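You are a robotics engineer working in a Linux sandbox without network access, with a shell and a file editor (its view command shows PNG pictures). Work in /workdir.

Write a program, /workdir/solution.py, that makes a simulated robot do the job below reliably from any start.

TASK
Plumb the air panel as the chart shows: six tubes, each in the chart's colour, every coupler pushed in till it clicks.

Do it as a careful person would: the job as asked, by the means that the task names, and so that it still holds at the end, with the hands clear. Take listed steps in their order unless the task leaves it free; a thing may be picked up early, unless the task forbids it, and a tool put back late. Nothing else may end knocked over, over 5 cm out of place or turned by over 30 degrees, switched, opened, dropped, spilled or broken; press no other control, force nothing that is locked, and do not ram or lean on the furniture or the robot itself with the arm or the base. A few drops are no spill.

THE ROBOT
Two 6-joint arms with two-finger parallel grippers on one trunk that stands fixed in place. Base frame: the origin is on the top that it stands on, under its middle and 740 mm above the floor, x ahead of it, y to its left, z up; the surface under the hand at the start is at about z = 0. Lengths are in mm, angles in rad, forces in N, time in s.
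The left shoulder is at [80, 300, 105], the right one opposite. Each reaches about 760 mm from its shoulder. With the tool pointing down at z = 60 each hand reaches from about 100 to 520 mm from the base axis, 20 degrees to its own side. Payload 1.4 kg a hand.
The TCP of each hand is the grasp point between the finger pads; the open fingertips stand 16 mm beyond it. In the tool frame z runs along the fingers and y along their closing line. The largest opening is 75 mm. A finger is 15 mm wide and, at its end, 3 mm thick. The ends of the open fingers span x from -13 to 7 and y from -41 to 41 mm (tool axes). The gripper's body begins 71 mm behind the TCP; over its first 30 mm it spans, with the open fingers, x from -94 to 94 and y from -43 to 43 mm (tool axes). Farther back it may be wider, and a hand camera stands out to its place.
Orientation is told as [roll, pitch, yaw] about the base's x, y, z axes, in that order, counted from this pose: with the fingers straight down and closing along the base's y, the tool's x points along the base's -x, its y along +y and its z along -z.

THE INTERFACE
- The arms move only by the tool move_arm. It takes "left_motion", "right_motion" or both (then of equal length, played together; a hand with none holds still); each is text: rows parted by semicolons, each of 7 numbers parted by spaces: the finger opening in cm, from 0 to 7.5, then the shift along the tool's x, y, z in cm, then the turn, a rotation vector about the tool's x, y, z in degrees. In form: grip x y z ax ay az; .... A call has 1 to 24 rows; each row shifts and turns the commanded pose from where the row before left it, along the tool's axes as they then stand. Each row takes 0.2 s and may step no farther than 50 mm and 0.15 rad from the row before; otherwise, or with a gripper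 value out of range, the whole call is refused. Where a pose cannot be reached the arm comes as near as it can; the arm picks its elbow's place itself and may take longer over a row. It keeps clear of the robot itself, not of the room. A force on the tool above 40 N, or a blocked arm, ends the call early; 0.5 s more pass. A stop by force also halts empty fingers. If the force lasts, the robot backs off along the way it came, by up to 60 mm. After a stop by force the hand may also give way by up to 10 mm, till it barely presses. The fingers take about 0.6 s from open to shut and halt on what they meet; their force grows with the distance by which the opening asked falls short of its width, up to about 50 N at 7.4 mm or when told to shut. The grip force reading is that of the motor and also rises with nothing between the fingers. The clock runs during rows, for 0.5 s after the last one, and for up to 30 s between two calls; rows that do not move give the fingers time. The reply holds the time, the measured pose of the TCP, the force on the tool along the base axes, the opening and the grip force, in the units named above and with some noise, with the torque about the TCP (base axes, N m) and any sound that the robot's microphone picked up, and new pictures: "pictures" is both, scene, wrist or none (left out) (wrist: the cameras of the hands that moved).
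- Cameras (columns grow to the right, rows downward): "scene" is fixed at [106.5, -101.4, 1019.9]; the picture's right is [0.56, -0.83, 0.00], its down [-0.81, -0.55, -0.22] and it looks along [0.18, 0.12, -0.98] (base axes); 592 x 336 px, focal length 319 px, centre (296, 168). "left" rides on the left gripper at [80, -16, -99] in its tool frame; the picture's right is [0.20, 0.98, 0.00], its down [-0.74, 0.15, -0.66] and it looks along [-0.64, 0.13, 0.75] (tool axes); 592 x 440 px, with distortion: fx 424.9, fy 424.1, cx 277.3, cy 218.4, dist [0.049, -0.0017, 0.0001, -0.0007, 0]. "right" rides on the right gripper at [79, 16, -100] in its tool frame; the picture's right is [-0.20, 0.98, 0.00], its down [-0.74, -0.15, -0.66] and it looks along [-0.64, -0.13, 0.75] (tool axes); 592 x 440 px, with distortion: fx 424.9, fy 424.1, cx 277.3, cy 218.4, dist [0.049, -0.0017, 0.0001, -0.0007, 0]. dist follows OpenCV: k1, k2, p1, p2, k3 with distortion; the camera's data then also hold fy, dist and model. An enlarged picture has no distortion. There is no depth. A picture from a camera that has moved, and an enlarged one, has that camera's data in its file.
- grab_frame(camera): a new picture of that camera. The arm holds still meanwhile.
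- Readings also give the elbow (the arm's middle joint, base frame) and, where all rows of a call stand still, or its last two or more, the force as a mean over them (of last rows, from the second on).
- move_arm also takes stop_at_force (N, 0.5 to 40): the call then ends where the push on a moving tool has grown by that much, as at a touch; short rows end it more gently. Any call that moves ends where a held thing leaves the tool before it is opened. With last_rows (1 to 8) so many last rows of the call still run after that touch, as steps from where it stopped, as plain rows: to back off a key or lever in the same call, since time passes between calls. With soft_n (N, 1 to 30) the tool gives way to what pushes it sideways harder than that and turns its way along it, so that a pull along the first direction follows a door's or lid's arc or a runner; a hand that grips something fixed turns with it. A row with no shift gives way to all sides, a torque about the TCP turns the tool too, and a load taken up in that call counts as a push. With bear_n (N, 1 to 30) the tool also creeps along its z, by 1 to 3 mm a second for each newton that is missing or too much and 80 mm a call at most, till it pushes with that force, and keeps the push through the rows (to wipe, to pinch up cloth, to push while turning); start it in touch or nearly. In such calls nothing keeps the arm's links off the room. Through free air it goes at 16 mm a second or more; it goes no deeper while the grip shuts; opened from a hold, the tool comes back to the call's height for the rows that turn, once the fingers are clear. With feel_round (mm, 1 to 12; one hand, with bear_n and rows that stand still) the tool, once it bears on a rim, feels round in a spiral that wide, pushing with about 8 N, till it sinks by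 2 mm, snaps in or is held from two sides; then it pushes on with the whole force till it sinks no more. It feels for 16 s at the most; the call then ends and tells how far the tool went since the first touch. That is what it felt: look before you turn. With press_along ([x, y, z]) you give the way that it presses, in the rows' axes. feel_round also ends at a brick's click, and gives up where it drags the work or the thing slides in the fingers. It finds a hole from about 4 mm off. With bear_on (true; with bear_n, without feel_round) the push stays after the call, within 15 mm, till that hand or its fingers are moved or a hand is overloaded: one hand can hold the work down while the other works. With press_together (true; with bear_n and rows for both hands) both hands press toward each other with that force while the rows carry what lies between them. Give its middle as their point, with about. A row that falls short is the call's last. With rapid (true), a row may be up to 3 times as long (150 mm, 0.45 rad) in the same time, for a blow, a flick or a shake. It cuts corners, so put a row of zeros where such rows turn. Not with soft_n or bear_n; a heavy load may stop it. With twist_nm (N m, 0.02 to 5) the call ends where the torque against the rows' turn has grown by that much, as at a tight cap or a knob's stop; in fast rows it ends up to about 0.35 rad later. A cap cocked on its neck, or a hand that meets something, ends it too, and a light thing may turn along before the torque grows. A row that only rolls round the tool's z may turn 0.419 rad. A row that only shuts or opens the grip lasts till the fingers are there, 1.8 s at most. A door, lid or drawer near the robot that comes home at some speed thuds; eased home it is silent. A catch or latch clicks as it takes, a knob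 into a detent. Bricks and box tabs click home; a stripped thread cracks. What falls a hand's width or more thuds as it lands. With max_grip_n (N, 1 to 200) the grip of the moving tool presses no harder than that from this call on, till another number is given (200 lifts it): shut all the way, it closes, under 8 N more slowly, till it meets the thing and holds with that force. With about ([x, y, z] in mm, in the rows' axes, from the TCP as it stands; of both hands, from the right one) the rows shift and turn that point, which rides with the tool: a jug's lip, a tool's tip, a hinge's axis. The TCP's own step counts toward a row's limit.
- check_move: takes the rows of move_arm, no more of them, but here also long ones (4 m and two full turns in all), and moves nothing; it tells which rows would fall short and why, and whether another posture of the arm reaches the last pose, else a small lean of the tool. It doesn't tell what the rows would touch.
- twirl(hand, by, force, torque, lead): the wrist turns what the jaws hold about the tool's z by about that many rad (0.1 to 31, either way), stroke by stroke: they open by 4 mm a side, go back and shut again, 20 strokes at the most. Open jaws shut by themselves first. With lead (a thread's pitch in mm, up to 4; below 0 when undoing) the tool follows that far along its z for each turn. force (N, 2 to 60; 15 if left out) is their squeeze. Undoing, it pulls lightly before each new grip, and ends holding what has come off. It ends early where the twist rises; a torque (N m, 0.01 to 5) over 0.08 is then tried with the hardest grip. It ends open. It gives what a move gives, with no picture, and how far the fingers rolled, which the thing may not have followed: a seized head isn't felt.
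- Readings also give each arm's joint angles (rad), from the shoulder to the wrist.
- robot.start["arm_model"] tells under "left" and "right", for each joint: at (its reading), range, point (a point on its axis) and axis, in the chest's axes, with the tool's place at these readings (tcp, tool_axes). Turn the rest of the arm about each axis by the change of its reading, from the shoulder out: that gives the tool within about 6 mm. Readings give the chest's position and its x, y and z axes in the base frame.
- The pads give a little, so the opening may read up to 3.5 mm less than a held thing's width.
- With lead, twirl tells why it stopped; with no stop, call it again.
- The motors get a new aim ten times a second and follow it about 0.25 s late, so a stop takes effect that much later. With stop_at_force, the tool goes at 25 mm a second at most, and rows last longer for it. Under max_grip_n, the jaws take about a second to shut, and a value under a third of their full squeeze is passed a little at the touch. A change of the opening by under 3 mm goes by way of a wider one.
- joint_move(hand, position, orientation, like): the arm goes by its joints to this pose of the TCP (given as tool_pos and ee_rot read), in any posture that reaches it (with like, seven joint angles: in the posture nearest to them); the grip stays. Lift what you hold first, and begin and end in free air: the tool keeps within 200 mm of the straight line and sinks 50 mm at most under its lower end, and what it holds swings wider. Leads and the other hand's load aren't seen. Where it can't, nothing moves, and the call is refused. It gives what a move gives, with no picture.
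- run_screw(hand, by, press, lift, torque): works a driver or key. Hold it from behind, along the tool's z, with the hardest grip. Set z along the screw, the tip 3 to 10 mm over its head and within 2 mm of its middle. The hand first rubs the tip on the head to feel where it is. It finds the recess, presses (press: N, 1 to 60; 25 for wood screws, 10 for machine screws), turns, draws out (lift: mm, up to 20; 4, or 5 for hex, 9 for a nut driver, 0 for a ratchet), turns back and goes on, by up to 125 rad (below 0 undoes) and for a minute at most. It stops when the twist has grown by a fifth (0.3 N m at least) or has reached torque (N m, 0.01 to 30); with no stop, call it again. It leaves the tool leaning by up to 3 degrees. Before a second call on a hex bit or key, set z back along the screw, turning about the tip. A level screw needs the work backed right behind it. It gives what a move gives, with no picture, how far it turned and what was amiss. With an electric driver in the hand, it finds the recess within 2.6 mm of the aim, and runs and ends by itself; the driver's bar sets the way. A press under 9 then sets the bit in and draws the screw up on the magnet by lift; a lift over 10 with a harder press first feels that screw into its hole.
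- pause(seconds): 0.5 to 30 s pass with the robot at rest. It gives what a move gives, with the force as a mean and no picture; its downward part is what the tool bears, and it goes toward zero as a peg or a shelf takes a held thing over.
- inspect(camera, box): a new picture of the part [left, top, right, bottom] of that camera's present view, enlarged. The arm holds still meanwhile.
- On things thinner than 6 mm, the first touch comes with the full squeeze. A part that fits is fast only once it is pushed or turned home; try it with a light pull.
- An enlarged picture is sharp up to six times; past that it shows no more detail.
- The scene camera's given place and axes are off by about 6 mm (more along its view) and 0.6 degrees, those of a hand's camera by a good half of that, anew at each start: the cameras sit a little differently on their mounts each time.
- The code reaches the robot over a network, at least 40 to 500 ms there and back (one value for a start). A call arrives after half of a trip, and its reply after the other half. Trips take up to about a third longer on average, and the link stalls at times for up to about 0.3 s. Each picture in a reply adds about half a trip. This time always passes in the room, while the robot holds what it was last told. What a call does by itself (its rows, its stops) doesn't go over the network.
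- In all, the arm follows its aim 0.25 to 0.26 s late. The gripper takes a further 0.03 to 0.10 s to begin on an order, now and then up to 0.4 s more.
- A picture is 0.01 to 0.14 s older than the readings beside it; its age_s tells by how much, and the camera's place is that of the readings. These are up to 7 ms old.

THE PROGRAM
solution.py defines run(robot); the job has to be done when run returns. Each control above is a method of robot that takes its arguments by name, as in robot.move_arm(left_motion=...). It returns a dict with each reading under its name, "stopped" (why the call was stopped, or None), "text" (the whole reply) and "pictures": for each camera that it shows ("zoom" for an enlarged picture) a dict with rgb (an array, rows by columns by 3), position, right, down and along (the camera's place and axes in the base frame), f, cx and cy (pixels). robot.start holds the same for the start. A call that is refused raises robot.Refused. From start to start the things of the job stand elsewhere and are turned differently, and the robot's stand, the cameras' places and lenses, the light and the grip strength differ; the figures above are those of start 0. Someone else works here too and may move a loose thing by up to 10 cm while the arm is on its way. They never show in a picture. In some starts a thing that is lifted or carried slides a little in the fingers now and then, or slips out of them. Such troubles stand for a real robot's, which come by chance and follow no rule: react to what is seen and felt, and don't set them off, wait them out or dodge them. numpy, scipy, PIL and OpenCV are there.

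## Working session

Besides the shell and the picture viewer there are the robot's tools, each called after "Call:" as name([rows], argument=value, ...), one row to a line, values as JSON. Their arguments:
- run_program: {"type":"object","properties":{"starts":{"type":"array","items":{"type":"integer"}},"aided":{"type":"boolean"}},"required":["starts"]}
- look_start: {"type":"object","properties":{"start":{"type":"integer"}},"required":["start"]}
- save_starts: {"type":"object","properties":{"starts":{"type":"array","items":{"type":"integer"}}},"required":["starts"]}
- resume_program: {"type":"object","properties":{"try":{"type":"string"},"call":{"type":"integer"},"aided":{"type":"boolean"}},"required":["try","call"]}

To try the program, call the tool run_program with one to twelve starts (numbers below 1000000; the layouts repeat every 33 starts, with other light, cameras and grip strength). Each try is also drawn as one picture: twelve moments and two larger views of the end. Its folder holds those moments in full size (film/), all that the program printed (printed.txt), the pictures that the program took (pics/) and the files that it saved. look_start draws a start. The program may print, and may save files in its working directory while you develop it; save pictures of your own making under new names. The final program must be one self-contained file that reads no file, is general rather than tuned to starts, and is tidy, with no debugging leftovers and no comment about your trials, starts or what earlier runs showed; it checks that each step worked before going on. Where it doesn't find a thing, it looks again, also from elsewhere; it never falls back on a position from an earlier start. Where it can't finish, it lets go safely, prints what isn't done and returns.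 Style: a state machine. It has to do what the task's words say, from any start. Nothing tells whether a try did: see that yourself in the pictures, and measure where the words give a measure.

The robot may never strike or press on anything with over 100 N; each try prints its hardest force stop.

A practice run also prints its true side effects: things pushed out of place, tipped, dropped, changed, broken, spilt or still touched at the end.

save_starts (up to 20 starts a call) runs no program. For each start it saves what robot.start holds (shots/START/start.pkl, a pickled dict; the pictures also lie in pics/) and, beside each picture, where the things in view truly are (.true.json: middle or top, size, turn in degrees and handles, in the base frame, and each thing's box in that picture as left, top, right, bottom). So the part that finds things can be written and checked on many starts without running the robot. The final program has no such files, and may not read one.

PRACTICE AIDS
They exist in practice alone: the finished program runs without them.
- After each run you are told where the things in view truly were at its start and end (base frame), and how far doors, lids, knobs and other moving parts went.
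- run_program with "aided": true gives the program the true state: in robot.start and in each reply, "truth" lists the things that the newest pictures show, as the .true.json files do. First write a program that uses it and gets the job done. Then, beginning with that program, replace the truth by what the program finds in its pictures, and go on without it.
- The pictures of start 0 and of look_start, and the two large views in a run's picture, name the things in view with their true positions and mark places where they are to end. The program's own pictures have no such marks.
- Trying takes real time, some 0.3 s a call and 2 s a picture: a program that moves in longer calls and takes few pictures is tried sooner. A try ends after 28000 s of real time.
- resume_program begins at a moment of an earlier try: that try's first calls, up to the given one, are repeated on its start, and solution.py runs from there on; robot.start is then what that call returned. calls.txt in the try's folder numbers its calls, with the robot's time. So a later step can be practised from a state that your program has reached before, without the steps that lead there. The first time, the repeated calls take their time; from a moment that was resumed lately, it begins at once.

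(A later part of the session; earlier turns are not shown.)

View /workdir/v/a.png

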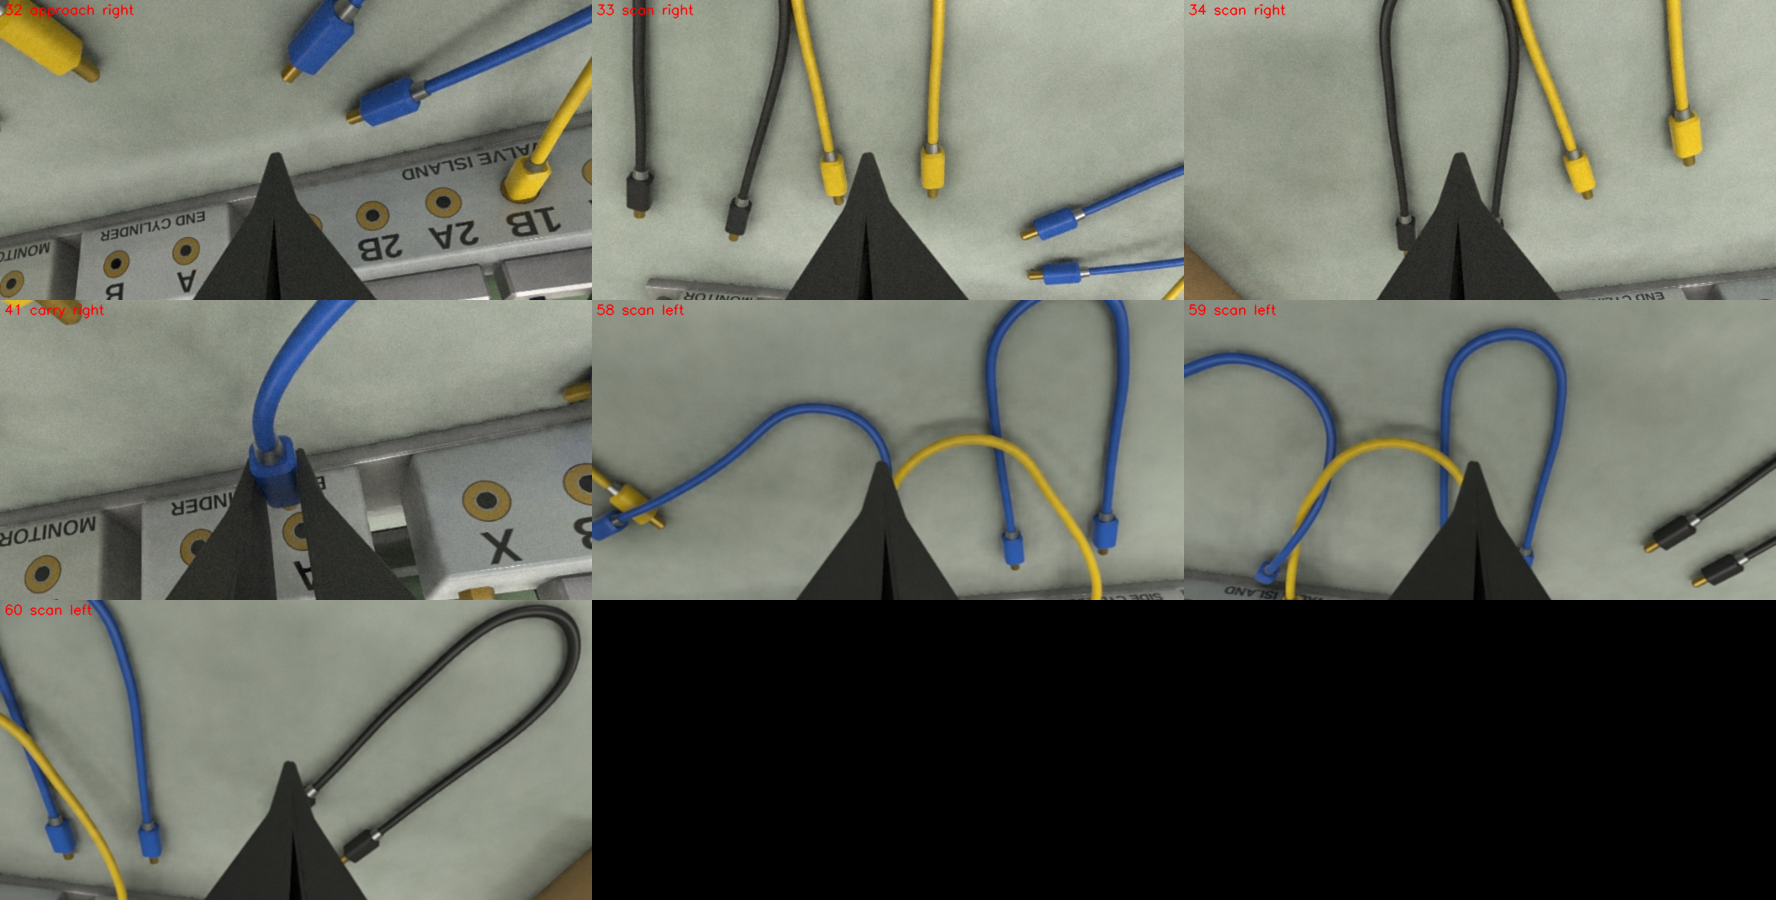

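```bash
cd /workdir && ls && wc -l plumb.py && cat wrap.py && diff plumb.py plumb_v8.py && echo same
```

```text
__pycache__
a_.py
brief.py
calls.py
core.py
data.py
dev.py
ed.py
endpics.py
evaldip.py
evalfit.py
evalflip.py
evalports.py
exp.py
fit0.py
fit1.py
flip0.pkl
flip1.pkl
flip2.pkl
lay.py
lib.py
mkports.py
mkset.py
mont.py
pics
pics.py
plumb.py
plumb_tug.py
plumb_v1.py
plumb_v2.py
plumb_v3.py
plumb_v4.py
plumb_v5.py
plumb_v6.py
plumb_v7.py
plumb_v8.py
ports.pkl
runs
see.py
set020.pkl
shots
show.py
solution.py
start0
stress.py
t0.py
t1.py
t2.py
t3.py
tips.py
v
vis0.py
wrap.py
1304 plumb.py
import sys; sys.path.insert(0,'/workdir')
import dev
def run(robot): dev.drive(robot)
same
```

```bash
cd /workdir && sed -n 1,480p plumb.py
```

```text
"""Plumbs the air panel: six tubes, twelve push-in couplers, seen with the hand cameras only."""
from dataclasses import dataclass
from functools import cached_property
from itertools import combinations, compress, product

import cv2
import numpy as np
from scipy.optimize import least_squares
from scipy.spatial.transform import Rotation

BLUE, YELLOW, BLACK = range(3)
COLOURS = ('blue', 'yellow', 'black')
SIGN = {'left': 1, 'right': -1}
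UP = np.array([0, 0, 1.0])

# The panel's ports from left to right, and their distance from its middle.
PORTS = ('OUT', 'SIDE A', 'SIDE B', 'P', '1A', '1B', '2A', '2B', 'X', 'END A', 'END B', 'IN')
PORT_Y = np.array([310, 230, 180, 100, 60, 20, -20, -60, -100, -180, -230, -310.0])
PORT_Z = 40.0
RING_RADIUS = 9.0


@dataclass(frozen=True)
class Tube:
    colour: int
    ports: tuple
    side: str
    layer: int      # counted from the panel's middle outward


CHART = (Tube(YELLOW, (2, 5), 'left', 0), Tube(BLUE, (6, 9), 'right', 0), Tube(BLUE, (1, 4), 'left', 1),
         Tube(YELLOW, (7, 10), 'right', 1), Tube(BLACK, (0, 3), 'left', 2), Tube(BLACK, (8, 11), 'right', 2))


# ---------------------------------------------------------------- geometry

FINGERS_DOWN = np.diag([-1.0, 1.0, -1.0])


def unit(v):
    return v / np.linalg.norm(v, axis=-1, keepdims=True)


def turn(vector):
    return Rotation.from_rotvec(vector).as_matrix()


def turn_of(R):
    return Rotation.from_matrix(R).as_rotvec()


def attitude(roll, pitch, yaw):
    return Rotation.from_euler('xyz', [roll, pitch, yaw]).as_matrix() @ FINGERS_DOWN


def wrap(angle):
    return (angle + np.pi) % (2 * np.pi) - np.pi


def port_places(panel):
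    x, y, yaw = panel
    return np.c_[x - np.sin(yaw) * PORT_Y, y + np.cos(yaw) * PORT_Y, np.full(12, PORT_Z)]


def lying(x, y, heading, dip=0.0, raised=0.0):
    """The pose of a coupler that rests on its lowest edge: its middle, and axes with x toward the nipple."""
    height = 7 * np.cos(dip) + max(-14 * np.sin(dip), 10 * np.sin(dip), 22 * np.sin(dip) - 3.8 * np.cos(dip))
    return np.array([x, y, height + raised]), turn(heading * UP) @ turn([0, dip, 0])


# ---------------------------------------------------------------- pictures

def sample(image, uv):
    uv = np.asarray(uv, np.float32) - 0.5
    flat = uv.reshape(-1, uv.shape[-2], 2)
    out = cv2.remap(image, flat[..., 0], flat[..., 1], cv2.INTER_LINEAR, borderMode=cv2.BORDER_REPLICATE)
    return out.reshape(uv.shape[:-1] + image.shape[2:])


def paints(rgb):
    """How blue, how yellow or brass, and how black each pixel is, with the light's cast taken out."""
    f = rgb.astype(np.float32)
    bright = f.mean(2)
    plain = (bright > np.percentile(bright, 55)) & (np.ptp(f, axis=2) < 0.3 * bright)
    f = cv2.GaussianBlur(f / np.median(f[plain], axis=0).astype(np.float32), (0, 0), 0.6)
    bright = f.max(2)
    ground = cv2.morphologyEx(cv2.medianBlur(bright, 5), cv2.MORPH_CLOSE, np.ones((81, 81)))
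    ground = cv2.blur(ground, (31, 31)).clip(0.6, 1.1)
    tint = (f[..., 2] - f[..., 0]) / (f[..., 2] + f[..., 0] + 0.15)
    blue = np.clip(0.5 + (tint - 0.22) / 0.2, 0, 1)
    warm = np.clip(0.5 - (tint + 0.22) / 0.2, 0, 1)
    black = np.clip(0.5 + (0.5 - bright / ground) / 0.22, 0, 1) * (1 - blue) * (1 - warm)
    sheen = cv2.morphologyEx(black, cv2.MORPH_CLOSE, cv2.getStructuringElement(cv2.MORPH_ELLIPSE, (15, 15)))
    black = np.maximum(black, sheen * np.clip((0.9 - bright / ground) / 0.12, 0, 1) * (1 - blue) * (1 - warm))
    return np.dstack([blue, warm, black]).astype(np.float32)


class View:
    """A picture with its camera; hidden marks the pixels that the fingers take up."""

    def __init__(self, picture):
        self.rgb = picture['rgb']
        self.pos = self.axes = self.hidden = None
        self.f = np.array([picture['f'], picture.get('fy', picture['f'])], float)
        self.c = np.array([picture['cx'], picture['cy']], float)
        self.dist = np.asarray(picture.get('dist', np.zeros(5)), float)

    @cached_property
    def paint(self):
        return paints(self.rgb)

    def pixels(self, slopes):
        k1, k2, p1, p2, k3 = self.dist
        x, y = slopes[..., 0], slopes[..., 1]
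        r2 = x * x + y * y
        gain = 1 + r2 * (k1 + r2 * (k2 + r2 * k3))
        return self.c + self.f * np.stack([x * gain + 2 * p1 * x * y + p2 * (r2 + 2 * x * x),
                                           y * gain + 2 * p2 * x * y + p1 * (r2 + 2 * y * y)], -1)

    def slopes(self, uv):
        xy = (uv - self.c) / self.f
        for _ in range(5):
            xy = xy + (uv - self.pixels(xy)) / self.f
        return xy

    def project(self, points):
        C = (points - self.pos) @ self.axes
        return self.pixels(C[..., :2] / np.maximum(C[..., 2:], 20))

    def rays(self, uv):
        xy = self.slopes(uv)
        return np.concatenate([xy, np.ones_like(xy[..., :1])], -1) @ self.axes.T

    def meet(self, uv, point, normal):
        rays = self.rays(uv)
        return self.pos + rays * (((point - self.pos) @ normal) / (rays @ normal))[..., None]

    def shows(self, uv):
        inside = ((uv > 1) & (uv < np.array(self.rgb.shape[1::-1]) - 1)).all(-1)
        return inside & (sample(self.hidden, uv) < 0.5)


def find_rings(view):
    """The whole brass rings round free ports: (slopes of the middle, depth by size)."""
    f = cv2.GaussianBlur(view.rgb.astype(np.float32), (0, 0), 0.65)
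    chroma = f[..., 0] - f[..., 2]
    warmth = chroma / (f.mean(2) + 10)
    warmth -= np.median(warmth[f.max(2) > np.percentile(f.max(2), 45)])
    rings, middles = [], []
    for level in (0.42, 0.3, 0.58):
        contours, tree = cv2.findContours((warmth > level).astype(np.uint8), cv2.RETR_CCOMP, cv2.CHAIN_APPROX_NONE)
        for contour, (_, _, child, parent) in zip(contours, tree[0] if contours else []):
            if parent >= 0 or child < 0 or len(contour) < 25:
                continue
            middle, size, angle = cv2.fitEllipse(contour)
            middle, radii = np.array(middle) + 0.5, np.array(size) / 2
            axes = turn(np.radians(angle) * UP)[:2, :2].T
            if radii[1] > 2.2 * radii[0] or any(np.linalg.norm(middle - m) < 6 for m in middles):
                continue
            if np.std(np.linalg.norm((contour[:, 0] + 0.5 - middle) @ axes.T / radii, axis=1)) * radii[1] > 0.6:
                continue
            angles = np.linspace(0, 2 * np.pi, 48, endpoint=False)
            spokes = (np.c_[np.cos(angles), np.sin(angles)] * (radii + 0.5)) @ axes
            across = np.linspace(-1, 1, 29) * min(3.5, radii[0] / 3.5)
            profile = sample(chroma, middle + spokes[:, None] + unit(spokes)[:, None] * across[:, None])
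            high, low = profile[:, :3].mean(1, keepdims=True), profile[:, -3:].mean(1, keepdims=True)
            if np.min(high - low) < max(0.3 * np.median(high - low), 1):
                continue
            share = np.clip((profile - low) / (high - low), 0, 1).mean(1)
            edge = middle + spokes + unit(spokes) * (across[-1] * (2 * share - 1))[:, None]
            anchor = view.pos + 200 * view.rays(middle)
            on_face = view.meet(edge, anchor, np.array([1.0, 0, 0])) - anchor
            (y, z), (narrow, wide), _ = cv2.fitEllipse(on_face[:, 1:].astype(np.float32))
            if wide < 1.35 * narrow:
                middles.append(middle)
                depth = 200 * 2 * RING_RADIUS / np.sqrt(narrow * wide)
                rings.append((view.slopes(view.project(anchor + [0, y, z])), depth))
    return rings


def name_rings(view, rings, panel=None):
    """Tells the rings' ports by the pattern of their gaps, helped by the panel's rough pose if that is known.

    Returns (port, slopes) for each ring and the panel's pose that follows; no rings if the pattern is unclear.
    """
    if len(rings) < (4 if panel is None else 3):
        return [], None
    P = view.pos + np.array([np.r_[xy, 1] * depth for xy, depth in rings]) @ view.axes.T
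    along = np.linalg.svd(P - P.mean(0))[2][0]
    spots = (P - P.mean(0)) @ along * np.sign(along[1])
    shifts = np.arange(-150, 151, 2.0) if panel is None else panel[1] + np.arange(-50, 51, 2.0)
    y = np.array([P[:, 1].mean() - shift + spots * scale for shift in shifts for scale in np.linspace(0.95, 1.05, 5)])
    options = np.abs(y[..., None] - PORT_Y).argmin(-1)
    costs = np.sqrt(np.mean((y - PORT_Y[options]) ** 2, axis=1))
    ports = options[costs.argmin()]
    rival = costs[(options != ports).any(1)].min(initial=np.inf)
    if costs.min() > 4 or rival < 2 * costs.min() + 2 or len(set(ports)) < len(ports):
        return [], None
    guess = np.r_[P[:, 0].mean(), (P[:, 1] - PORT_Y[ports]).mean(), 0]
    return [(port, xy) for port, (xy, _) in zip(ports, rings)], guess


def match_rings(view, rings, panel, within):
    """The rings that lie near a port of the known panel: (port, slopes)."""
    C = (port_places(panel) - view.pos) @ view.axes
    matches = []
    for xy, depth in rings:
        miss = np.linalg.norm(C[:, :2] - xy * C[:, 2:], axis=1)
        port = miss.argmin()
        if miss[port] < within and abs(depth / C[port, 2] - 1) < 0.15:
            matches.append((port, xy))
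    return matches


def find_fingers(views):
    """The shut fingers are what is dark in every picture: their mask and the pixel of their tip."""
    greys = [cv2.GaussianBlur(view.rgb.mean(2), (0, 0), 0.6) for view in views]
    bright = np.percentile([g / np.percentile(g[:130], 70) for g in greys], 80, axis=0)
    dark = cv2.morphologyEx((bright < 0.55).astype(np.uint8), cv2.MORPH_OPEN, np.ones((3, 3)))
    _, labels, stats, _ = cv2.connectedComponentsWithStats(dark)
    rows, cols = np.nonzero(labels == 1 + stats[1:, cv2.CC_STAT_AREA].argmax())
    mask = np.zeros(dark.shape, np.float32)
    for row in np.unique(rows):
        mask[row, cols[rows == row].min():cols[rows == row].max() + 1] = 1
    tip = np.array([cols[rows < rows.min() + 6].mean() + 0.5, rows.min()])
    return cv2.dilate(mask, np.ones((7, 7))), tip


# ---------------------------------------------------------------- couplers

def prism(start, start_radius, end, end_radius, flat=0.414):
    ring = np.array([(a * p, b * q) for a in (1, -1) for b in (1, -1) for p, q in ((1, flat), (flat, 1))])
    return np.vstack([np.c_[np.full(8, x), radius * ring] for x, radius in ((start, start_radius), (end, end_radius))])


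# A coupler along its own x: brass nipple, body, steel collar and the first bit of tube.
PARTS = np.array([prism(10, 3.5, 21.2, 3.2), prism(-16, 7, 10, 7, 0.55), prism(-22, 3.9, -16, 5),
                  prism(-32, 3, -22, 3)])
NIPPLE_TIP = np.array([22.0, 0, 0])
NIPPLE_LENGTH = 12.0
SEATED_DEPTH = 8.5      # a nipple that seems to be in less deep than this may not be latched
LOOSE_DEPTH = 4.5       # and less deep than this, it is not


class Patch:
    """The pixels round a coupler's presumed place, and how well a pose of the coupler explains them.

    Paint that the pose leaves unexplained may be a neighbour's; it counts by the weight stray.
    """

    def __init__(self, view, colour, pose, margin, grain, stray=0.5):
        self.view, self.colour, self.blur, self.stray = view, colour, 1.5 * grain, stray
        self.depth = max((pose[0] - view.pos) @ view.axes[:, 2], 20)
        outline = self.outlines(pose).reshape(-1, 2)
        grid = [np.arange(a - margin, b + margin, grain) for a, b in zip(outline.min(0), outline.max(0))]
        self.xy = np.stack(np.meshgrid(*grid), -1).reshape(-1, 2).astype(np.float32)
        self.xy = self.xy[self.distance(outline) < margin]
        uv = view.pixels(self.xy / self.depth)
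        self.seen = view.shows(uv).astype(np.float32)
        paint = sample(view.paint, uv)
        self.own, self.warm = paint[:, colour], paint[:, YELLOW]
        self.other = paint.sum(1) - self.own

    def outlines(self, pose):
        C = (PARTS @ pose[1].T + pose[0] - self.view.pos) @ self.view.axes
        return (C[..., :2] / np.maximum(C[..., 2:], 20) * self.depth).astype(np.float32)

    def distance(self, points):
        hull = cv2.convexHull(points)[:, 0]
        outward = unit((np.roll(hull, -1, 0) - hull)[:, ::-1] * np.float32([1, -1]))
        return (outward @ self.xy.T - (outward * hull).sum(1)[:, None]).max(0)

    def cover(self, pose):
        """The share of each pixel that each part takes up, nearer parts hiding farther ones."""
        outlines, free, shares = self.outlines(pose), 1.0, [None] * len(PARTS)
        for i in np.argsort(np.abs(PARTS[:, :, 0].mean(1) - (self.view.pos - pose[0]) @ pose[1][:, 0])):
            shares[i] = free * np.clip(0.5 - self.distance(outlines[i]) / self.blur, 0, 1)
            free = free - shares[i]
        return shares

    def misfit(self, pose):
        nipple, body, collar, stub = self.cover(pose)
        painted = body + stub + nipple * (self.colour == YELLOW) + 0.4 * collar * (self.colour == BLACK)
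        missing = (painted - self.own) * self.seen * (1 - 0.6 * self.other)
        missing = np.maximum(missing, self.stray * missing)
        return missing if self.colour == YELLOW else np.r_[missing, 1.25 * (nipple - self.warm) * self.seen]

    def fit(self, pose_of, start, steps, spread=np.inf):
        """Gauss-Newton over the parameters of pose_of: (parameters, cost)."""
        x = start = np.array(start, float)
        steps = np.array(steps, float)

        def residuals(x):
            return np.r_[self.misfit(pose_of(x)), 2 * (x - start) / spread]

        r = residuals(x)
        for _ in range(8):
            J = np.array([residuals(x + d) - residuals(x - d) for d in np.diag(steps) / 2])
            dx = np.linalg.solve(J @ J.T + 0.01 * np.eye(len(x)), -J @ r) * steps
            for gain in (2.0, 1.0, 0.4):
                better = residuals(x + gain * dx)
                if better @ better < r @ r:
                    x, r = x + gain * dx, better
                    break
            else:
                break
        return x, r @ r

    def grades(self, pose):
        """How much of the body is in view, and the share of the right paint on each part and round them."""
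        nipple, body, _, stub = self.cover(pose)
        gap = np.min([self.distance(outline) for outline in self.outlines(pose)], 0)

        def share(paint, where):
            return float(((paint * where) @ self.seen + 0.5) / (where @ self.seen + 1))

        return dict(seen=float(body @ self.seen / (body.sum() + 1)), body=share(self.own, body),
                    covered=share(self.other, body), nipple=share(self.warm, nipple),
                    stub=share(self.own, stub) + 0.6 * share(self.other, stub),
                    halo=share(self.own, 1.0 * ((gap > 1.2) & (gap < 4))))


@dataclass(eq=False)
class Coupler:
    colour: int
    place: np.ndarray
    heading: float
    dip: float = 0.0
    raised: float = 0.0
    score: float = 0.0
    clutter: float = 0.0
    tube: Tube = None

    @property
    def pose(self):
        return lying(*self.place, self.heading, self.dip, self.raised)


class Surroundings:
    """A map of the other tubes and couplers round a coupler, in its own axes and counted from the grip."""
    OWN = (prism(8, 5.5, 24, 5), prism(-18, 9, 12, 9, 0.55), prism(-24, 6, -15, 7), prism(-70, 10, -18, 5))
    X, Y = (axis.ravel() for axis in np.meshgrid(np.arange(-60, 61, 2.0), np.arange(-50, 51, 2.0)))

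    def __init__(self, view, coupler, height_of=lambda colour, places: np.full(len(places), 9.0)):
        """height_of tells how high a tube of a colour would be at places."""
        middle, axes = coupler.pose
        foreign = [(view.paint[..., colour] > 0.7).astype(np.float32) for colour in range(3)]
        for part, colour in [*zip(self.OWN, (YELLOW, BLACK, BLACK, coupler.colour)), (self.OWN[1], coupler.colour)]:
            outline = view.project(part @ axes.T + middle).clip(-2000, 2000).astype(np.int32)
            cv2.fillConvexPoly(foreign[colour], cv2.convexHull(outline), 0)
        self.places = middle[:2] + np.c_[self.X + GRIP_STATION, self.Y] @ axes[:2, :2].T
        self.taken = self.low = np.zeros(len(self.X))
        for colour in range(3):
            z = height_of(colour, self.places)
            uv = view.project(np.c_[self.places, z])
            there = np.where(view.shows(uv), sample(foreign[colour], uv), 0.04)
            self.taken, self.low = np.maximum(self.taken, there), np.maximum(self.low, there * (z < 24))

    def within(self, x0, x1, y, half_width):
        return (self.X >= x0) & (self.X <= x1) & (np.abs(self.Y - y) <= half_width)

    def clutter(self, along=0):
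        """The share of the open fingers' room on the table that other things take up."""
        return self.low[self.within(along - 9, along + 9, 0, 17)].mean()

    def berth_cost(self, berth, face):
        """How badly a spot suits for the fingers to come down at, and for the coupler to be lifted from."""
        blocked = np.maximum(self.taken, self.places[:, 0] > face - 4)
        crowding = sum(blocked[self.within(berth[0] - 14, berth[0] + 32, berth[1], width)].mean() for width in (12, 20))
        distance = np.hypot(*berth)
        way = np.array(berth) / max(distance, 1)
        ahead = self.X * way[0] + self.Y * way[1]
        swept = (np.abs(self.X * way[1] - self.Y * way[0]) < 8) & (ahead > 0) & (ahead < distance)
        shoving = (self.taken * ahead)[swept].sum() / 2000
        return crowding + shoving + distance / 600 + max(berth[0], 0) * self.clutter() / 60

    def berths(self, face, failed):
        """The spots round the coupler, the best first; those near one that has failed come later."""
        def cost(berth):
            nearness = sum(np.exp(-np.sum(np.subtract(berth, other) ** 2) / 800) for other in failed)
            return self.berth_cost(berth, face) + 0.3 * nearness

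        return sorted(((x, y) for x in range(-42, 22, 7) for y in range(-35, 36, 7)), key=cost)

    def landing(self, berth):
        """Where along the coupler's line, between the berth and the grip, the open fingers best go down."""
        return min(np.linspace(0, berth[0], 4), key=lambda along: self.clutter(along) + abs(along) / 600)


def fit_lying(view, colour, place, presumed=()):
    """The coupler that lies about there, or None. Presumed headings are tried first."""
    def pose_of(x):
        return lying(*x)

    patch = Patch(view, colour, lying(*place, 0), 28, 1.8)
    headings = np.linspace(-np.pi, np.pi, 24, endpoint=False)
    costs = np.array([np.sum(patch.misfit(lying(*place, heading)) ** 2) for heading in headings])
    lows = [i for i in np.argsort(costs) if costs[i] <= min(costs[i - 1], costs[(i + 1) % 24])][:3]
    rough = sorted((patch.fit(pose_of, [*place, headings[i]], [1.5, 1.5, 0.12]) for i in lows), key=lambda fit: fit[1])
    starts = [(*place, heading) for heading in presumed] + [x for x, _ in rough]
    starts.append(rough[0][0] + np.r_[-4 * np.cos(rough[0][0][2]), -4 * np.sin(rough[0][0][2]), np.pi])
    best = None
    for x in starts:
        patch = Patch(view, colour, lying(*x), 6, 0.7)
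        x, _ = patch.fit(pose_of, [*x, 0], [0.6, 0.6, 0.04, 0.06], np.r_[[np.inf] * 3, 0.15])
        g = patch.grades(lying(*x))
        if g['seen'] < 0.6 or g['body'] < 0.4 or g['body'] + g['covered'] < 0.8 or g['halo'] > 0.45:
            continue
        score = g['body'] - g['halo'] + 0.5 * g['seen'] + 0.4 * min(g['nipple'], 0.5) + 0.3 * g['stub'] - 0.9
        score -= 0.22 * (np.cos(x[2]) < -0.3) + 0.7 * max(-0.15 - x[3], 0)      # few point away from the panel, or up
        if best is None or score > best.score:
            best = Coupler(colour, x[:2], wrap(x[2]), np.clip(x[3], -0.1, 0.4), score=score, clutter=g['covered'])
        if score > 0.75:
            break
    if best:
        best.clutter = max(best.clutter, Surroundings(view, best).clutter())
    return best


def find_couplers(view, colour, wanted):
    """The couplers of this colour on the table, where wanted(places) holds. Bodies are thicker than tubes."""
    mask = ((view.paint[..., colour] > 0.5) & (view.hidden < 0.5)).astype(np.uint8)
    width = cv2.distanceTransform(cv2.morphologyEx(mask, cv2.MORPH_CLOSE, np.ones((3, 3))), cv2.DIST_L2, 5)
    rows, cols = np.nonzero((width >= cv2.dilate(width, np.ones((5, 5)))) & (width > 4))
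    P = view.meet(np.c_[cols, rows] + 0.5, 7 * UP, UP)
    radius = width[rows, cols] * ((P - view.pos) @ view.axes[:, 2]) / view.f[0]
    keep = (radius > 5) & (radius < 16) & (np.linalg.norm(P - view.pos, axis=1) < 480) & wanted(P[:, :2])
    found, tried = [], []
    for place in P[keep][np.argsort(-radius[keep]), :2]:
        if all(np.linalg.norm(place - other) > 11 for other in tried):
            coupler = fit_lying(view, colour, place)
            tried.append(place)
            if coupler:
                found.append(coupler)
                tried.append(coupler.place)
    return found


def lying_bits(views, colour, places):
    """Straight bits of tube that lie on the table at these places, as stand-ins for couplers, each with a view of it.

    A raised tube seems to be elsewhere in each view, and so is left out.
    """
    uvs = [view.project(np.c_[places, np.full(len(places), 3.5)]) for view in views]
    seen = np.array([view.shows(uv) for view, uv in zip(views, uvs)])
    painted = seen & [sample(view.paint[..., colour], uv) > 0.5 for view, uv in zip(views, uvs)]
    agreed = (painted.sum(0) >= 2) & (painted.sum(0) > 0.6 * seen.sum(0))
    points, bits = places[agreed], []
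    for point, shown in zip(points, painted.T[agreed]):
        near = points[np.linalg.norm(points - point, axis=1) < 14]
        (width, length), axes = np.linalg.eigh(np.cov(near.T, bias=True))
        if length > 45 and width < 7 and all(np.linalg.norm(point - bit.place) > 10 for bit, _ in bits):
            bit = Coupler(colour, near.mean(0), np.arctan2(*axes[::-1, 1] * np.copysign(1, axes[0, 1])), raised=-1.0)
            view = min(compress(views, shown), key=lambda view: np.linalg.norm(view.pos[:2] - point))
            bit.clutter = Surroundings(view, bit).clutter()
            bits.append((bit, view))
    return bits


def depth_in_port(views, colour, mouth, facing):
    """How deep a coupler's nipple sits in a port: minus infinity for an empty port, None for a hidden one."""
    def pose_of(x):
        return mouth + facing @ ([*x, 0] - NIPPLE_TIP), facing

    seated = pose_of([NIPPLE_LENGTH, 0])
    patches = [Patch(view, colour, pose_of([8, 0]), 11, 0.8, stray=1.0) for view in views]
    clear = [g['seen'] - g['covered'] for g in (patch.grades(seated) for patch in patches)]
    if max(clear) < 0.6:
        return None
    patch = patches[np.argmax(clear)]
    x, _ = min((patch.fit(pose_of, [depth, 0], [0.8, 0.8], 6) for depth in (NIPPLE_LENGTH, 4)), key=lambda fit: fit[1])
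    g = patch.grades(pose_of(x))
    return x[0] if g['body'] > 0.6 * (1 - g['covered']) and abs(x[1]) < 6 else -np.inf


def distinct(couplers):
    """One sighting for each coupler, the best first."""
    kept = []
    for coupler in sorted(couplers, key=lambda c: -c.score):
        if all(np.linalg.norm(coupler.place - other.place) > 16 for other in kept):
```

```bash
cd /workdir && sed -n 480,900p plumb.py
```

```text
        if all(np.linalg.norm(coupler.place - other.place) > 16 for other in kept):
            kept.append(coupler)
    return kept


# ---------------------------------------------------------------- arms

JOINTS = [0, 1, 3, 4, 5, 6]
STIFFNESS = np.array([170, 200, 200, 12.5, 12.5, 12.5])   # of the joints, N m per rad
FINGER_TIP = np.array([0, 0, 16.0])                # tool frame
FINGER_CORNER = np.array([5.0, 0, 15.6])           # the point of the shut fingers that the camera sees as their tip
GRIP_STATION = -6.0                                # where along the coupler the fingertips take it


@dataclass
class Stop:
    """A stop on a hand's way: its true pose, mm a row on the way there, a push, a new opening, rows of rest."""
    p: np.ndarray = None
    R: np.ndarray = None
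    pace: float = 45.0
    force: np.ndarray = None
    opening: float = None
    wait: int = 0


def as_text(rows):
    return '; '.join(' '.join(f'{x:.4f}' for x in row) for row in rows)


class Chain:
    """An arm's kinematics."""
    MASSES = (1.0, 0.8, 0.4, 0.4, 0.6)

    def __init__(self, start, side):
        model, chest = start['arm_model'][side], np.array(start['chest position'])
        self.at = np.array(model['at'])[JOINTS]
        self.range = np.array(model['range'])[JOINTS]
        self.point = np.array(model['point'])[JOINTS] + chest
        self.axis = unit(np.array(model['axis'])[JOINTS])
        self.tcp = np.array(model['tcp']) + chest
        self.tool = Rotation.from_matrix(np.array(model['tool_axes']).T).as_matrix()
        self.cross = np.array([np.cross(np.eye(3), axis) for axis in self.axis])

    def forward(self, q):
        """For each row of joint angles: the TCP, the tool's axes, and each joint's point and axis."""
        q = np.atleast_2d(q)
        R, shift, points, axes = np.tile(np.eye(3), (len(q), 1, 1)), np.zeros((len(q), 3)), [], []
        for i, K in enumerate(self.cross):
            points.append(R @ self.point[i] + shift)
            axes.append(R @ self.axis[i])
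            angle = (q[:, i] - self.at[i])[:, None, None]
            R = R @ (np.eye(3) + np.sin(angle) * K + (1 - np.cos(angle)) * (K @ K))
            shift = points[-1] - R @ self.point[i]
        return R @ self.tcp + shift, R @ self.tool, np.stack(points, 1), np.stack(axes, 1)

    def jacobian(self, q):
        p, R, points, axes = (x[0] for x in self.forward(q))
        return p, R, np.vstack([np.cross(axes, p - points).T, axes.T])

    def inverse(self, p, R, q):
        """The joint angles for a pose, and how far they stay from their limits."""
        for _ in range(60):
            p1, R1, J = self.jacobian(q)
            miss = np.r_[p - p1, 200 * turn_of(R @ R1.T)]
            if np.abs(miss).max() < 0.01:
                return q, np.minimum(q - self.range[:, 0], self.range[:, 1] - q).min()
            J[3:] *= 200
            step = np.linalg.solve(J.T @ J + 4 * np.eye(6), J.T @ miss)
            q = q + step * min(1, 0.4 / np.abs(step).max())
        return q, -1.0

    def load(self, q):
        """The weight's torque on the three joints that carry it."""
        p, R, points, axes = self.forward(q)
        middles = [(points[:, i] + points[:, i + 1]) / 2 for i in (1, 2, 3)] + [points[:, 5], p + R @ [-44.0, 0, -100]]
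        return np.stack([sum(9.81e-3 * mass * (np.cross(UP, middle - points[:, j]) * axes[:, j]).sum(1)
                             for mass, middle in zip(self.MASSES[j - 1:], middles[j - 1:])) for j in (1, 2, 3)], 1)

    def shift(self, q, dq):
        """How the tool's pose changes when the joints turn on by dq."""
        p0, R0, _, _ = self.forward(q)
        p1, R1, _, _ = self.forward(q + dq)
        return p1 - p0, R1 @ R0.transpose(0, 2, 1)


class Hand:
    """One arm's readings, and the errors that lie between them and the truth.

    error holds six joint offsets, the sag of three joints under load, and the camera mount's shift and turn.
    """
    SPREAD = np.r_[np.radians([1, 1, 1, 3, 2, 3, 0.2, 0.2, 0.4]), 3, 3, 3, np.radians([0.3, 0.3, 0.3])]

    def __init__(self, start, side):
        self.side, self.chain = side, Chain(start, side)
        self.error, self.sightings = np.zeros(15), []
        self.fingers = self.tip_slopes = None
        self.read(start)
        self.aim, self.opening = (self.p, self.R), self.gap
        picture = start['pictures'][side]
        self.mount_pos = self.R.T @ (np.array(picture['position']) - self.p)
        axes = np.c_[picture['right'], picture['down'], picture['along']]
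        self.mount_axes = Rotation.from_matrix(self.R.T @ axes).as_matrix()

    def read(self, reply):
        self.p = np.array(reply[self.side + '_tool_pos'])
        self.R = attitude(*reply[self.side + '_ee_rot'])
        self.q = np.array(reply[self.side + '_joint angles'])[JOINTS]
        self.gap = reply[self.side + '_finger_gap']

    def correction(self, q, error, load=None):
        q = np.atleast_2d(q)
        dq = np.tile(error[:6], (len(q), 1))
        dq[:, 1:4] += error[6:9] * (self.chain.load(q) if load is None else load)
        return self.chain.shift(q, dq)

    def pose(self):
        """Where the tool truly is."""
        dp, dR = self.correction(self.q, self.error)
        return self.p + dp[0], dR[0] @ self.R

    def command(self, p, R, force=None):
        """What to command so that the tool truly stands at this pose, pushing with this force: (p, R, margin)."""
        q, p1, R1 = self.q, p, R
        for _ in range(3):
            q, margin = self.chain.inverse(p1, R1, q)
            dp, dR = self.correction(q, self.error)
            p1, R1 = p - dp[0], dR[0].T @ R
        if force is not None:
            dp, dR = self.chain.shift(q, self.chain.jacobian(q)[2][:3].T @ force / 1000 / STIFFNESS)
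            p1, R1 = p1 + dp[0], dR[0] @ R1
        return p1, R1, margin

    def rows(self, way):
        """The rows that lead from the last commanded pose along a way."""
        (p0, R0), rows = self.aim, []
        for stop in way:
            self.opening = self.opening if stop.opening is None else stop.opening
            if stop.p is not None:
                p, R, _ = self.command(stop.p, stop.R, stop.force)
                twist = turn_of(R0.T @ R)
                count = int(np.ceil(max(np.linalg.norm(p - p0) / stop.pace, np.linalg.norm(twist) / 0.14, 1)))
                for _ in range(count):
                    rows.append(np.r_[self.opening / 10, R0.T @ (p - p0) / 10 / count, np.degrees(twist) / count])
                    R0 = R0 @ turn(twist / count)
                p0 = p
            rows += [self.still_row()] * stop.wait
        self.aim = (p0, R0)
        return rows

    def still_row(self):
        return np.r_[self.opening / 10, np.zeros(6)]

    def mount(self, error):
        return self.mount_pos + error[9:12], turn(error[12:15]) @ self.mount_axes

    def place(self, view):
        """Sets a view's camera where this hand's camera now is."""
        (p, R), (offset, axes) = self.pose(), self.mount(self.error)
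        view.pos, view.axes, view.hidden = p + R @ offset, R @ axes, self.fingers
        return view

    def view(self, picture):
        return self.place(View(picture))

    def note(self, matches):
        for port, xy in matches:
            self.sightings.append(np.r_[self.q, self.p, self.R.ravel(), self.chain.load(self.q)[0], port, xy])

    def misfit(self, error, panel):
        """How far the rays to the sighted rings and to the fingertips pass them by, in standard deviations."""
        offset, axes = self.mount(error)
        out = [error / self.SPREAD]
        if self.sightings:
            S = np.array(self.sightings)
            dp, dR = self.correction(S[:, :6], error, S[:, 18:21])
            R = dR @ S[:, 9:18].reshape(-1, 3, 3)
            rings = port_places(panel)[S[:, 21].astype(int)]
            C = np.einsum('ni,nij->nj', rings - S[:, 6:9] - dp - R @ offset, R @ axes)
            miss = (C[:, :2] - S[:, 22:24] * C[:, 2:]).ravel() / 0.8
            out.append(miss / (1 + miss ** 2 / 9) ** 0.25)
        if self.tip_slopes is not None:
            C = (FINGER_CORNER - offset) @ axes
            out.append((C[:2] - self.tip_slopes * C[2]) / 0.3)
        return np.concatenate(out)


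def calibrate(hands, panel):
    """Fits the panel's pose and the hands' errors to all sightings."""
    def residuals(x):
        return np.concatenate([[x[2] / 0.05]] + [h.misfit(e, x[:3]) for h, e in zip(hands, x[3:].reshape(-1, 15))])

    scale = np.concatenate([[5, 5, 0.01]] + [Hand.SPREAD] * len(hands))
    x = least_squares(residuals, np.concatenate([panel] + [h.error for h in hands]), x_scale=scale, max_nfev=20).x
    for hand, error in zip(hands, x[3:].reshape(-1, 15)):
        hand.error = error
    return x[:3]


# ---------------------------------------------------------------- the job

# Poses for the left hand (x, y, z, pitch, yaw); the right hand's are their mirror images.
SURVEY_POSES = ((300, 170, 110, -0.5, -0.35), (365, 190, 85, -0.5, 0.25), (365, 280, 85, -0.45, 0.0),
                (330, 300, 130, -0.35, -0.25))
SPARE_SURVEY_POSES = ((310, 130, 120, -0.45, -0.15), (320, 220, 105, -0.45, -0.5), (350, 130, 90, -0.5, 0.0),
                      (290, 240, 125, -0.45, 0.0))
LOOKOUTS = ((230, 130, 135, 0.0, -0.35), (220, 200, 135, 0.0, 0.0), (225, 345, 135, 0.0, 0.0))
SPARE_LOOKOUTS = ((300, 390, 130, -0.05, 0.0), (300, 260, 130, -0.05, 0.0), (300, 130, 130, -0.05, -0.2),
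                  (300, 125, 130, -0.05, -0.7), (190, 170, 125, 0.1, -0.2), (190, 330, 125, 0.1, 0.2))
PORT_LOOKOUTS = ((-32, 115, 115, -0.3, 0.0), (-32, 255, 115, -0.3, 0.0))     # from the panel's middle
TRAVEL_Z = 85.0         # of the TCP: fingers and a held coupler clear the plugged couplers
WORK_PITCH = -0.47      # leans the gripper back, clear of the panel's top
OPENING = 24.0
# Ways to take a coupler: (pitch, turn against its heading). Shutting jaws bring a slightly turned coupler into line.
WORK_GRIPS = tuple((pitch, slant) for pitch in (WORK_PITCH, -0.6) for slant in (0, 0.4, -0.4))
SHIFT_GRIPS = ((-0.2, 0), (0.05, 0), (-0.3, np.pi), (0.05, np.pi), (0.3, 0), (0.3, np.pi))     # these suit no port
# Corners of the gripper and its camera in the tool frame.
GRIPPER = np.array([(x, side * y, z) for side in (1, -1) for x, y, z in (
    (-6, 15, 16), (6, 15, 16), (-29, 24, -21), (-61, 37, -44), (-96, 43, -60), (-94, 43, -101), (94, 43, -71),
    (105, 40, -105))])
SEARCH = ((0, 0), (0, 4.5), (0, -4.5), (4.5, 0), (-4.5, 0), (0, 9))   # sideways and upward offsets at a port
# Pushes into a port, till one ends in a click: steps of (depth, force), and the dip of the nipple.
PUSHES = ((((-2, 0), (1, 0), (4, 1), (7, 3), (9, 6), (11, 10), (12, 14)), 0.0),
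          *((((12, 12), (12, 19)), dip) for dip in (0.0, -0.14, 0.12)))
MOST_TRIES = 13         # for one port
MOST_MISSES = 3         # tries in a row that get no hold of a coupler, before its tube is tugged
MOST_TUGS = 4           # for one tube
MOST_REFUSALS = 3
MOST_SECONDS = 1200


@dataclass
class Shot:
    """A picture of the survey, with the readings beside it and the rings in it."""
    hand: Hand
    reply: dict
    view: View
    rings: list


def mirrored(pose, side):
    x, y, z, pitch, yaw = pose
    return np.array([x, y * SIGN[side], z], float), attitude(0, pitch, yaw * SIGN[side])


def at_height(p, z):
    return np.r_[p[:2], z]


class Job:
    """The state machine. Each state is a method that returns the next state."""

    def __init__(self, robot):
        self.robot, self.reply = robot, robot.start
        self.hands = {side: Hand(robot.start, side) for side in SIGN}
        self.panel = None
        self.loose, self.fresh = [], False
        self.plugged, self.reseated = set(), set()
        self.tries, self.misses = np.zeros(12), np.zeros(12)
        self.failed = [[] for _ in PORTS]      # for each port, the berths from which its coupler could not be reached
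        self.tugs, self.refusals = dict.fromkeys(CHART, 0), 0
        self.port = self.target = self.hand = self.grip = None
        self.berth = (0, 0)  # where the hand comes down and goes up again, along and beside the coupler
        self.landing = 0.0   # where along the coupler the fingers open
        self.checked = True  # whether the ports were looked at since the last piece of work
        self.doubt = False   # whether something happened since then that calls for a look at them
        self.held = None     # the held coupler's pose in the tool frame
        self.seat = None     # the offset and dip at which it clicked
        self.slid = 0.0      # how far it seems to have slid upward since it was taken

    # ---- moving and looking

    def move(self, ways, pictures='none', keep_aim=False):
        """Leads hands along ways, counted from where they are or, with keep_aim, from their last command.

        Returns what was heard.
        """
        rows = {}
        for hand, way in ways.items():
            if not keep_aim:
                hand.aim = (hand.p, hand.R)
            rows[hand] = hand.rows(way)
        count, heard = max(map(len, rows.values())), ''
        for first in range(0, count, 24):
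            motions = {hand.side + '_motion': as_text((own + [hand.still_row()] * count)[first:min(first + 24, count)])
                       for hand, own in rows.items()}
            self.reply = self.robot.move_arm(pictures=pictures, **motions)
            heard += str(self.reply.get('heard', ''))
            self.doubt |= 'pop' in heard
            for hand in self.hands.values():
                hand.read(self.reply)
            if self.reply['stopped'] or 'out of reach' in self.reply['text']:
                for hand in ways:
                    hand.aim = (hand.p, hand.R)
                break
        return heard

    def go(self, *way, **options):
        return self.move({self.hand: way}, **options)

    def picture(self, hand):
        return self.reply['pictures'].get(hand.side) or self.robot.grab_frame(camera=hand.side)['pictures'][hand.side]

    def settle(self, p, R, within, free_axis):
        """Works the hand to a pose against the joints' friction; along one axis it may stay off. Returns the miss."""
        for count in range(4):
            miss = p - self.hand.pose()[0]
            across = miss - free_axis * (miss @ free_axis)
            if np.linalg.norm(across) < within or count == 3:
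                return np.linalg.norm(miss)
            self.go(Stop(p - free_axis * (miss @ free_axis) * (abs(miss @ free_axis) > 6), R))

    @staticmethod
    def way_to(hand, p, R, pace=45.0):
        """A way that rises to the travel height, crosses, and comes down."""
        p0, R0 = hand.pose()
        way = [Stop(at_height(p0, TRAVEL_Z), R0, pace)] if p0[2] < TRAVEL_Z - 15 else []
        if p[2] < TRAVEL_Z - 15:
            way.append(Stop(at_height(p, TRAVEL_Z), R, pace))
        return way + [Stop(p, R, pace)]

    def within_reach(self, hand, p, R):
        """Whether the hand can come down to this pose within its joints' ranges, clear of the table and the panel."""
        x, y, z = ((p + GRIPPER @ R.T - at_height(self.panel, 0)) @ turn(self.panel[2] * UP)).T
        in_panel = (np.abs(y) < 365) & (((x > -3) & (z < 72)) | ((x > 5) & (z < 112)))
        if z[GRIPPER[:, 2] < 0].min() < 16 or in_panel.any():
            return False
        return all(hand.command(point, R)[2] > 0.06 for point in (at_height(p, TRAVEL_Z), p))

    def can_work_at(self, hand, p, R):
        """Whether a pose is within reach and clear of the robot itself too."""
        if not self.within_reach(hand, p, R):
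            return False
        p0, R0, rows = hand.p, hand.R, []
        for point in (at_height(p, TRAVEL_Z), p):
            p1, R1, _ = hand.command(point, R)
            rows.append(np.r_[OPENING / 10, R0.T @ (p1 - p0) / 10, np.degrees(turn_of(R0.T @ R1))])
            p0, R0 = p1, R1
        return 'fall short' not in self.robot.check_move(**{hand.side + '_motion': as_text(rows)})['text']

    def park(self, hands):
        """Takes hands back to their own side."""
        homes = {hand: mirrored(LOOKOUTS[-1], hand.side) for hand in hands}
        ways = {hand: self.way_to(hand, p, R) for hand, (p, R) in homes.items()
                if np.linalg.norm(hand.pose()[0] - p) > 30}
        if ways:
            self.move(ways)

    def look_around(self, pose, origin=np.zeros(3)):
        """Both hands go to a pose with shut fingers and take a picture."""
        ways = {}
        for hand in self.hands.values():
            p, R = mirrored(pose, hand.side)
            hand.opening, ways[hand] = 0, self.way_to(hand, origin + p, R)
        self.move(ways, pictures='wrist')
        return [(hand, self.picture(hand)) for hand in self.hands.values()]

    def note_rings(self, shots, match):
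        """Places the shots' cameras by the present errors; the rings named by match become the hands' sightings."""
        for hand in self.hands.values():
            hand.sightings = []
        for shot in shots:
            shot.hand.read(shot.reply)
            shot.hand.place(shot.view)
            shot.hand.note(match(shot))

    def recalibrate(self):
        self.panel = calibrate(list(self.hands.values()), self.panel)

    # ---- keeping track of the couplers

    def on_table(self, places):
        x, y = ((places - self.panel[:2]) @ turn(self.panel[2] * UP)[:2, :2]).T
        return (x < -8) & (x > -330) & (np.abs(y) < 520)

    def open_ports(self, tube):
        return [port for port in tube.ports if port not in self.plugged]

    def is_loose(self, view, coupler):
        """Whether a sighting is of a coupler on the table, and not of a plugged one in the same line of sight."""
        ports = [port for tube in CHART if tube.colour == coupler.colour for port in tube.ports if port in self.plugged]
        plugged = port_places(self.panel)[ports] - [NIPPLE_TIP[0] - NIPPLE_LENGTH, 0, 0]
        misses = np.linalg.norm(np.cross(plugged - view.pos, unit(coupler.pose[0] - view.pos)), axis=1)
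        return self.on_table(coupler.place[None])[0] and np.all(misses > 13)

    def couplers_in(self, views):
        colours = {tube.colour for tube in CHART if self.open_ports(tube)}
        return [c for view in views for colour in colours for c in find_couplers(view, colour, self.on_table)
                if c.score > 0.25 and self.is_loose(view, c)]

    def mismatch(self, tube, ends):
        """How unlikely couplers are to be this tube's loose ends: too few, badly seen, far from its ports, or not
        side by side as an untouched tube's are."""
        middle = port_places(self.panel)[list(tube.ports), 1].mean()
        cost = 80 * (len(self.open_ports(tube)) - len(ends))
        cost += sum((end.place[1] - middle) ** 2 / 2000 + 60 * (1 - end.score) for end in ends)
        if len(ends) == 2:
            apart, askew = np.linalg.norm(ends[0].place - ends[1].place), wrap(ends[0].heading - ends[1].heading)
            cost += min(2 * abs(apart - 63) + 60 * abs(askew), 25)
        return cost

    def take_stock(self, sightings):
        """Gives each loose coupler its tube, and tells whether all were seen well."""
        self.loose, self.fresh = [], True
        for colour in range(3):
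            tubes = [tube for tube in CHART if tube.colour == colour]
            found = distinct([c for c in sightings if c.colour == colour])[:6]
            choices = [[ends for count in range(len(self.open_ports(tube)) + 1) for ends in combinations(found, count)]
                       for tube in tubes]
            shares = [share for share in product(*choices) if not set(share[0]) & set(share[1])]
            for tube, ends in zip(tubes, min(shares, key=lambda share: sum(map(self.mismatch, tubes, share)))):
                for end in ends:
                    end.tube = tube
                    self.loose.append(end)
        return sum(c.score > 0.55 for c in self.loose) + len(self.plugged) == 12

    def ends_of(self, tube):
        """A tube's loose couplers, from left to right as seen along them."""
        ends = [c for c in self.loose if c.tube == tube]
        left = sum((c.pose[1][:2, 1] for c in ends), np.array([0, 0.5]))
        return sorted(ends, key=lambda c: -c.place @ left)
```

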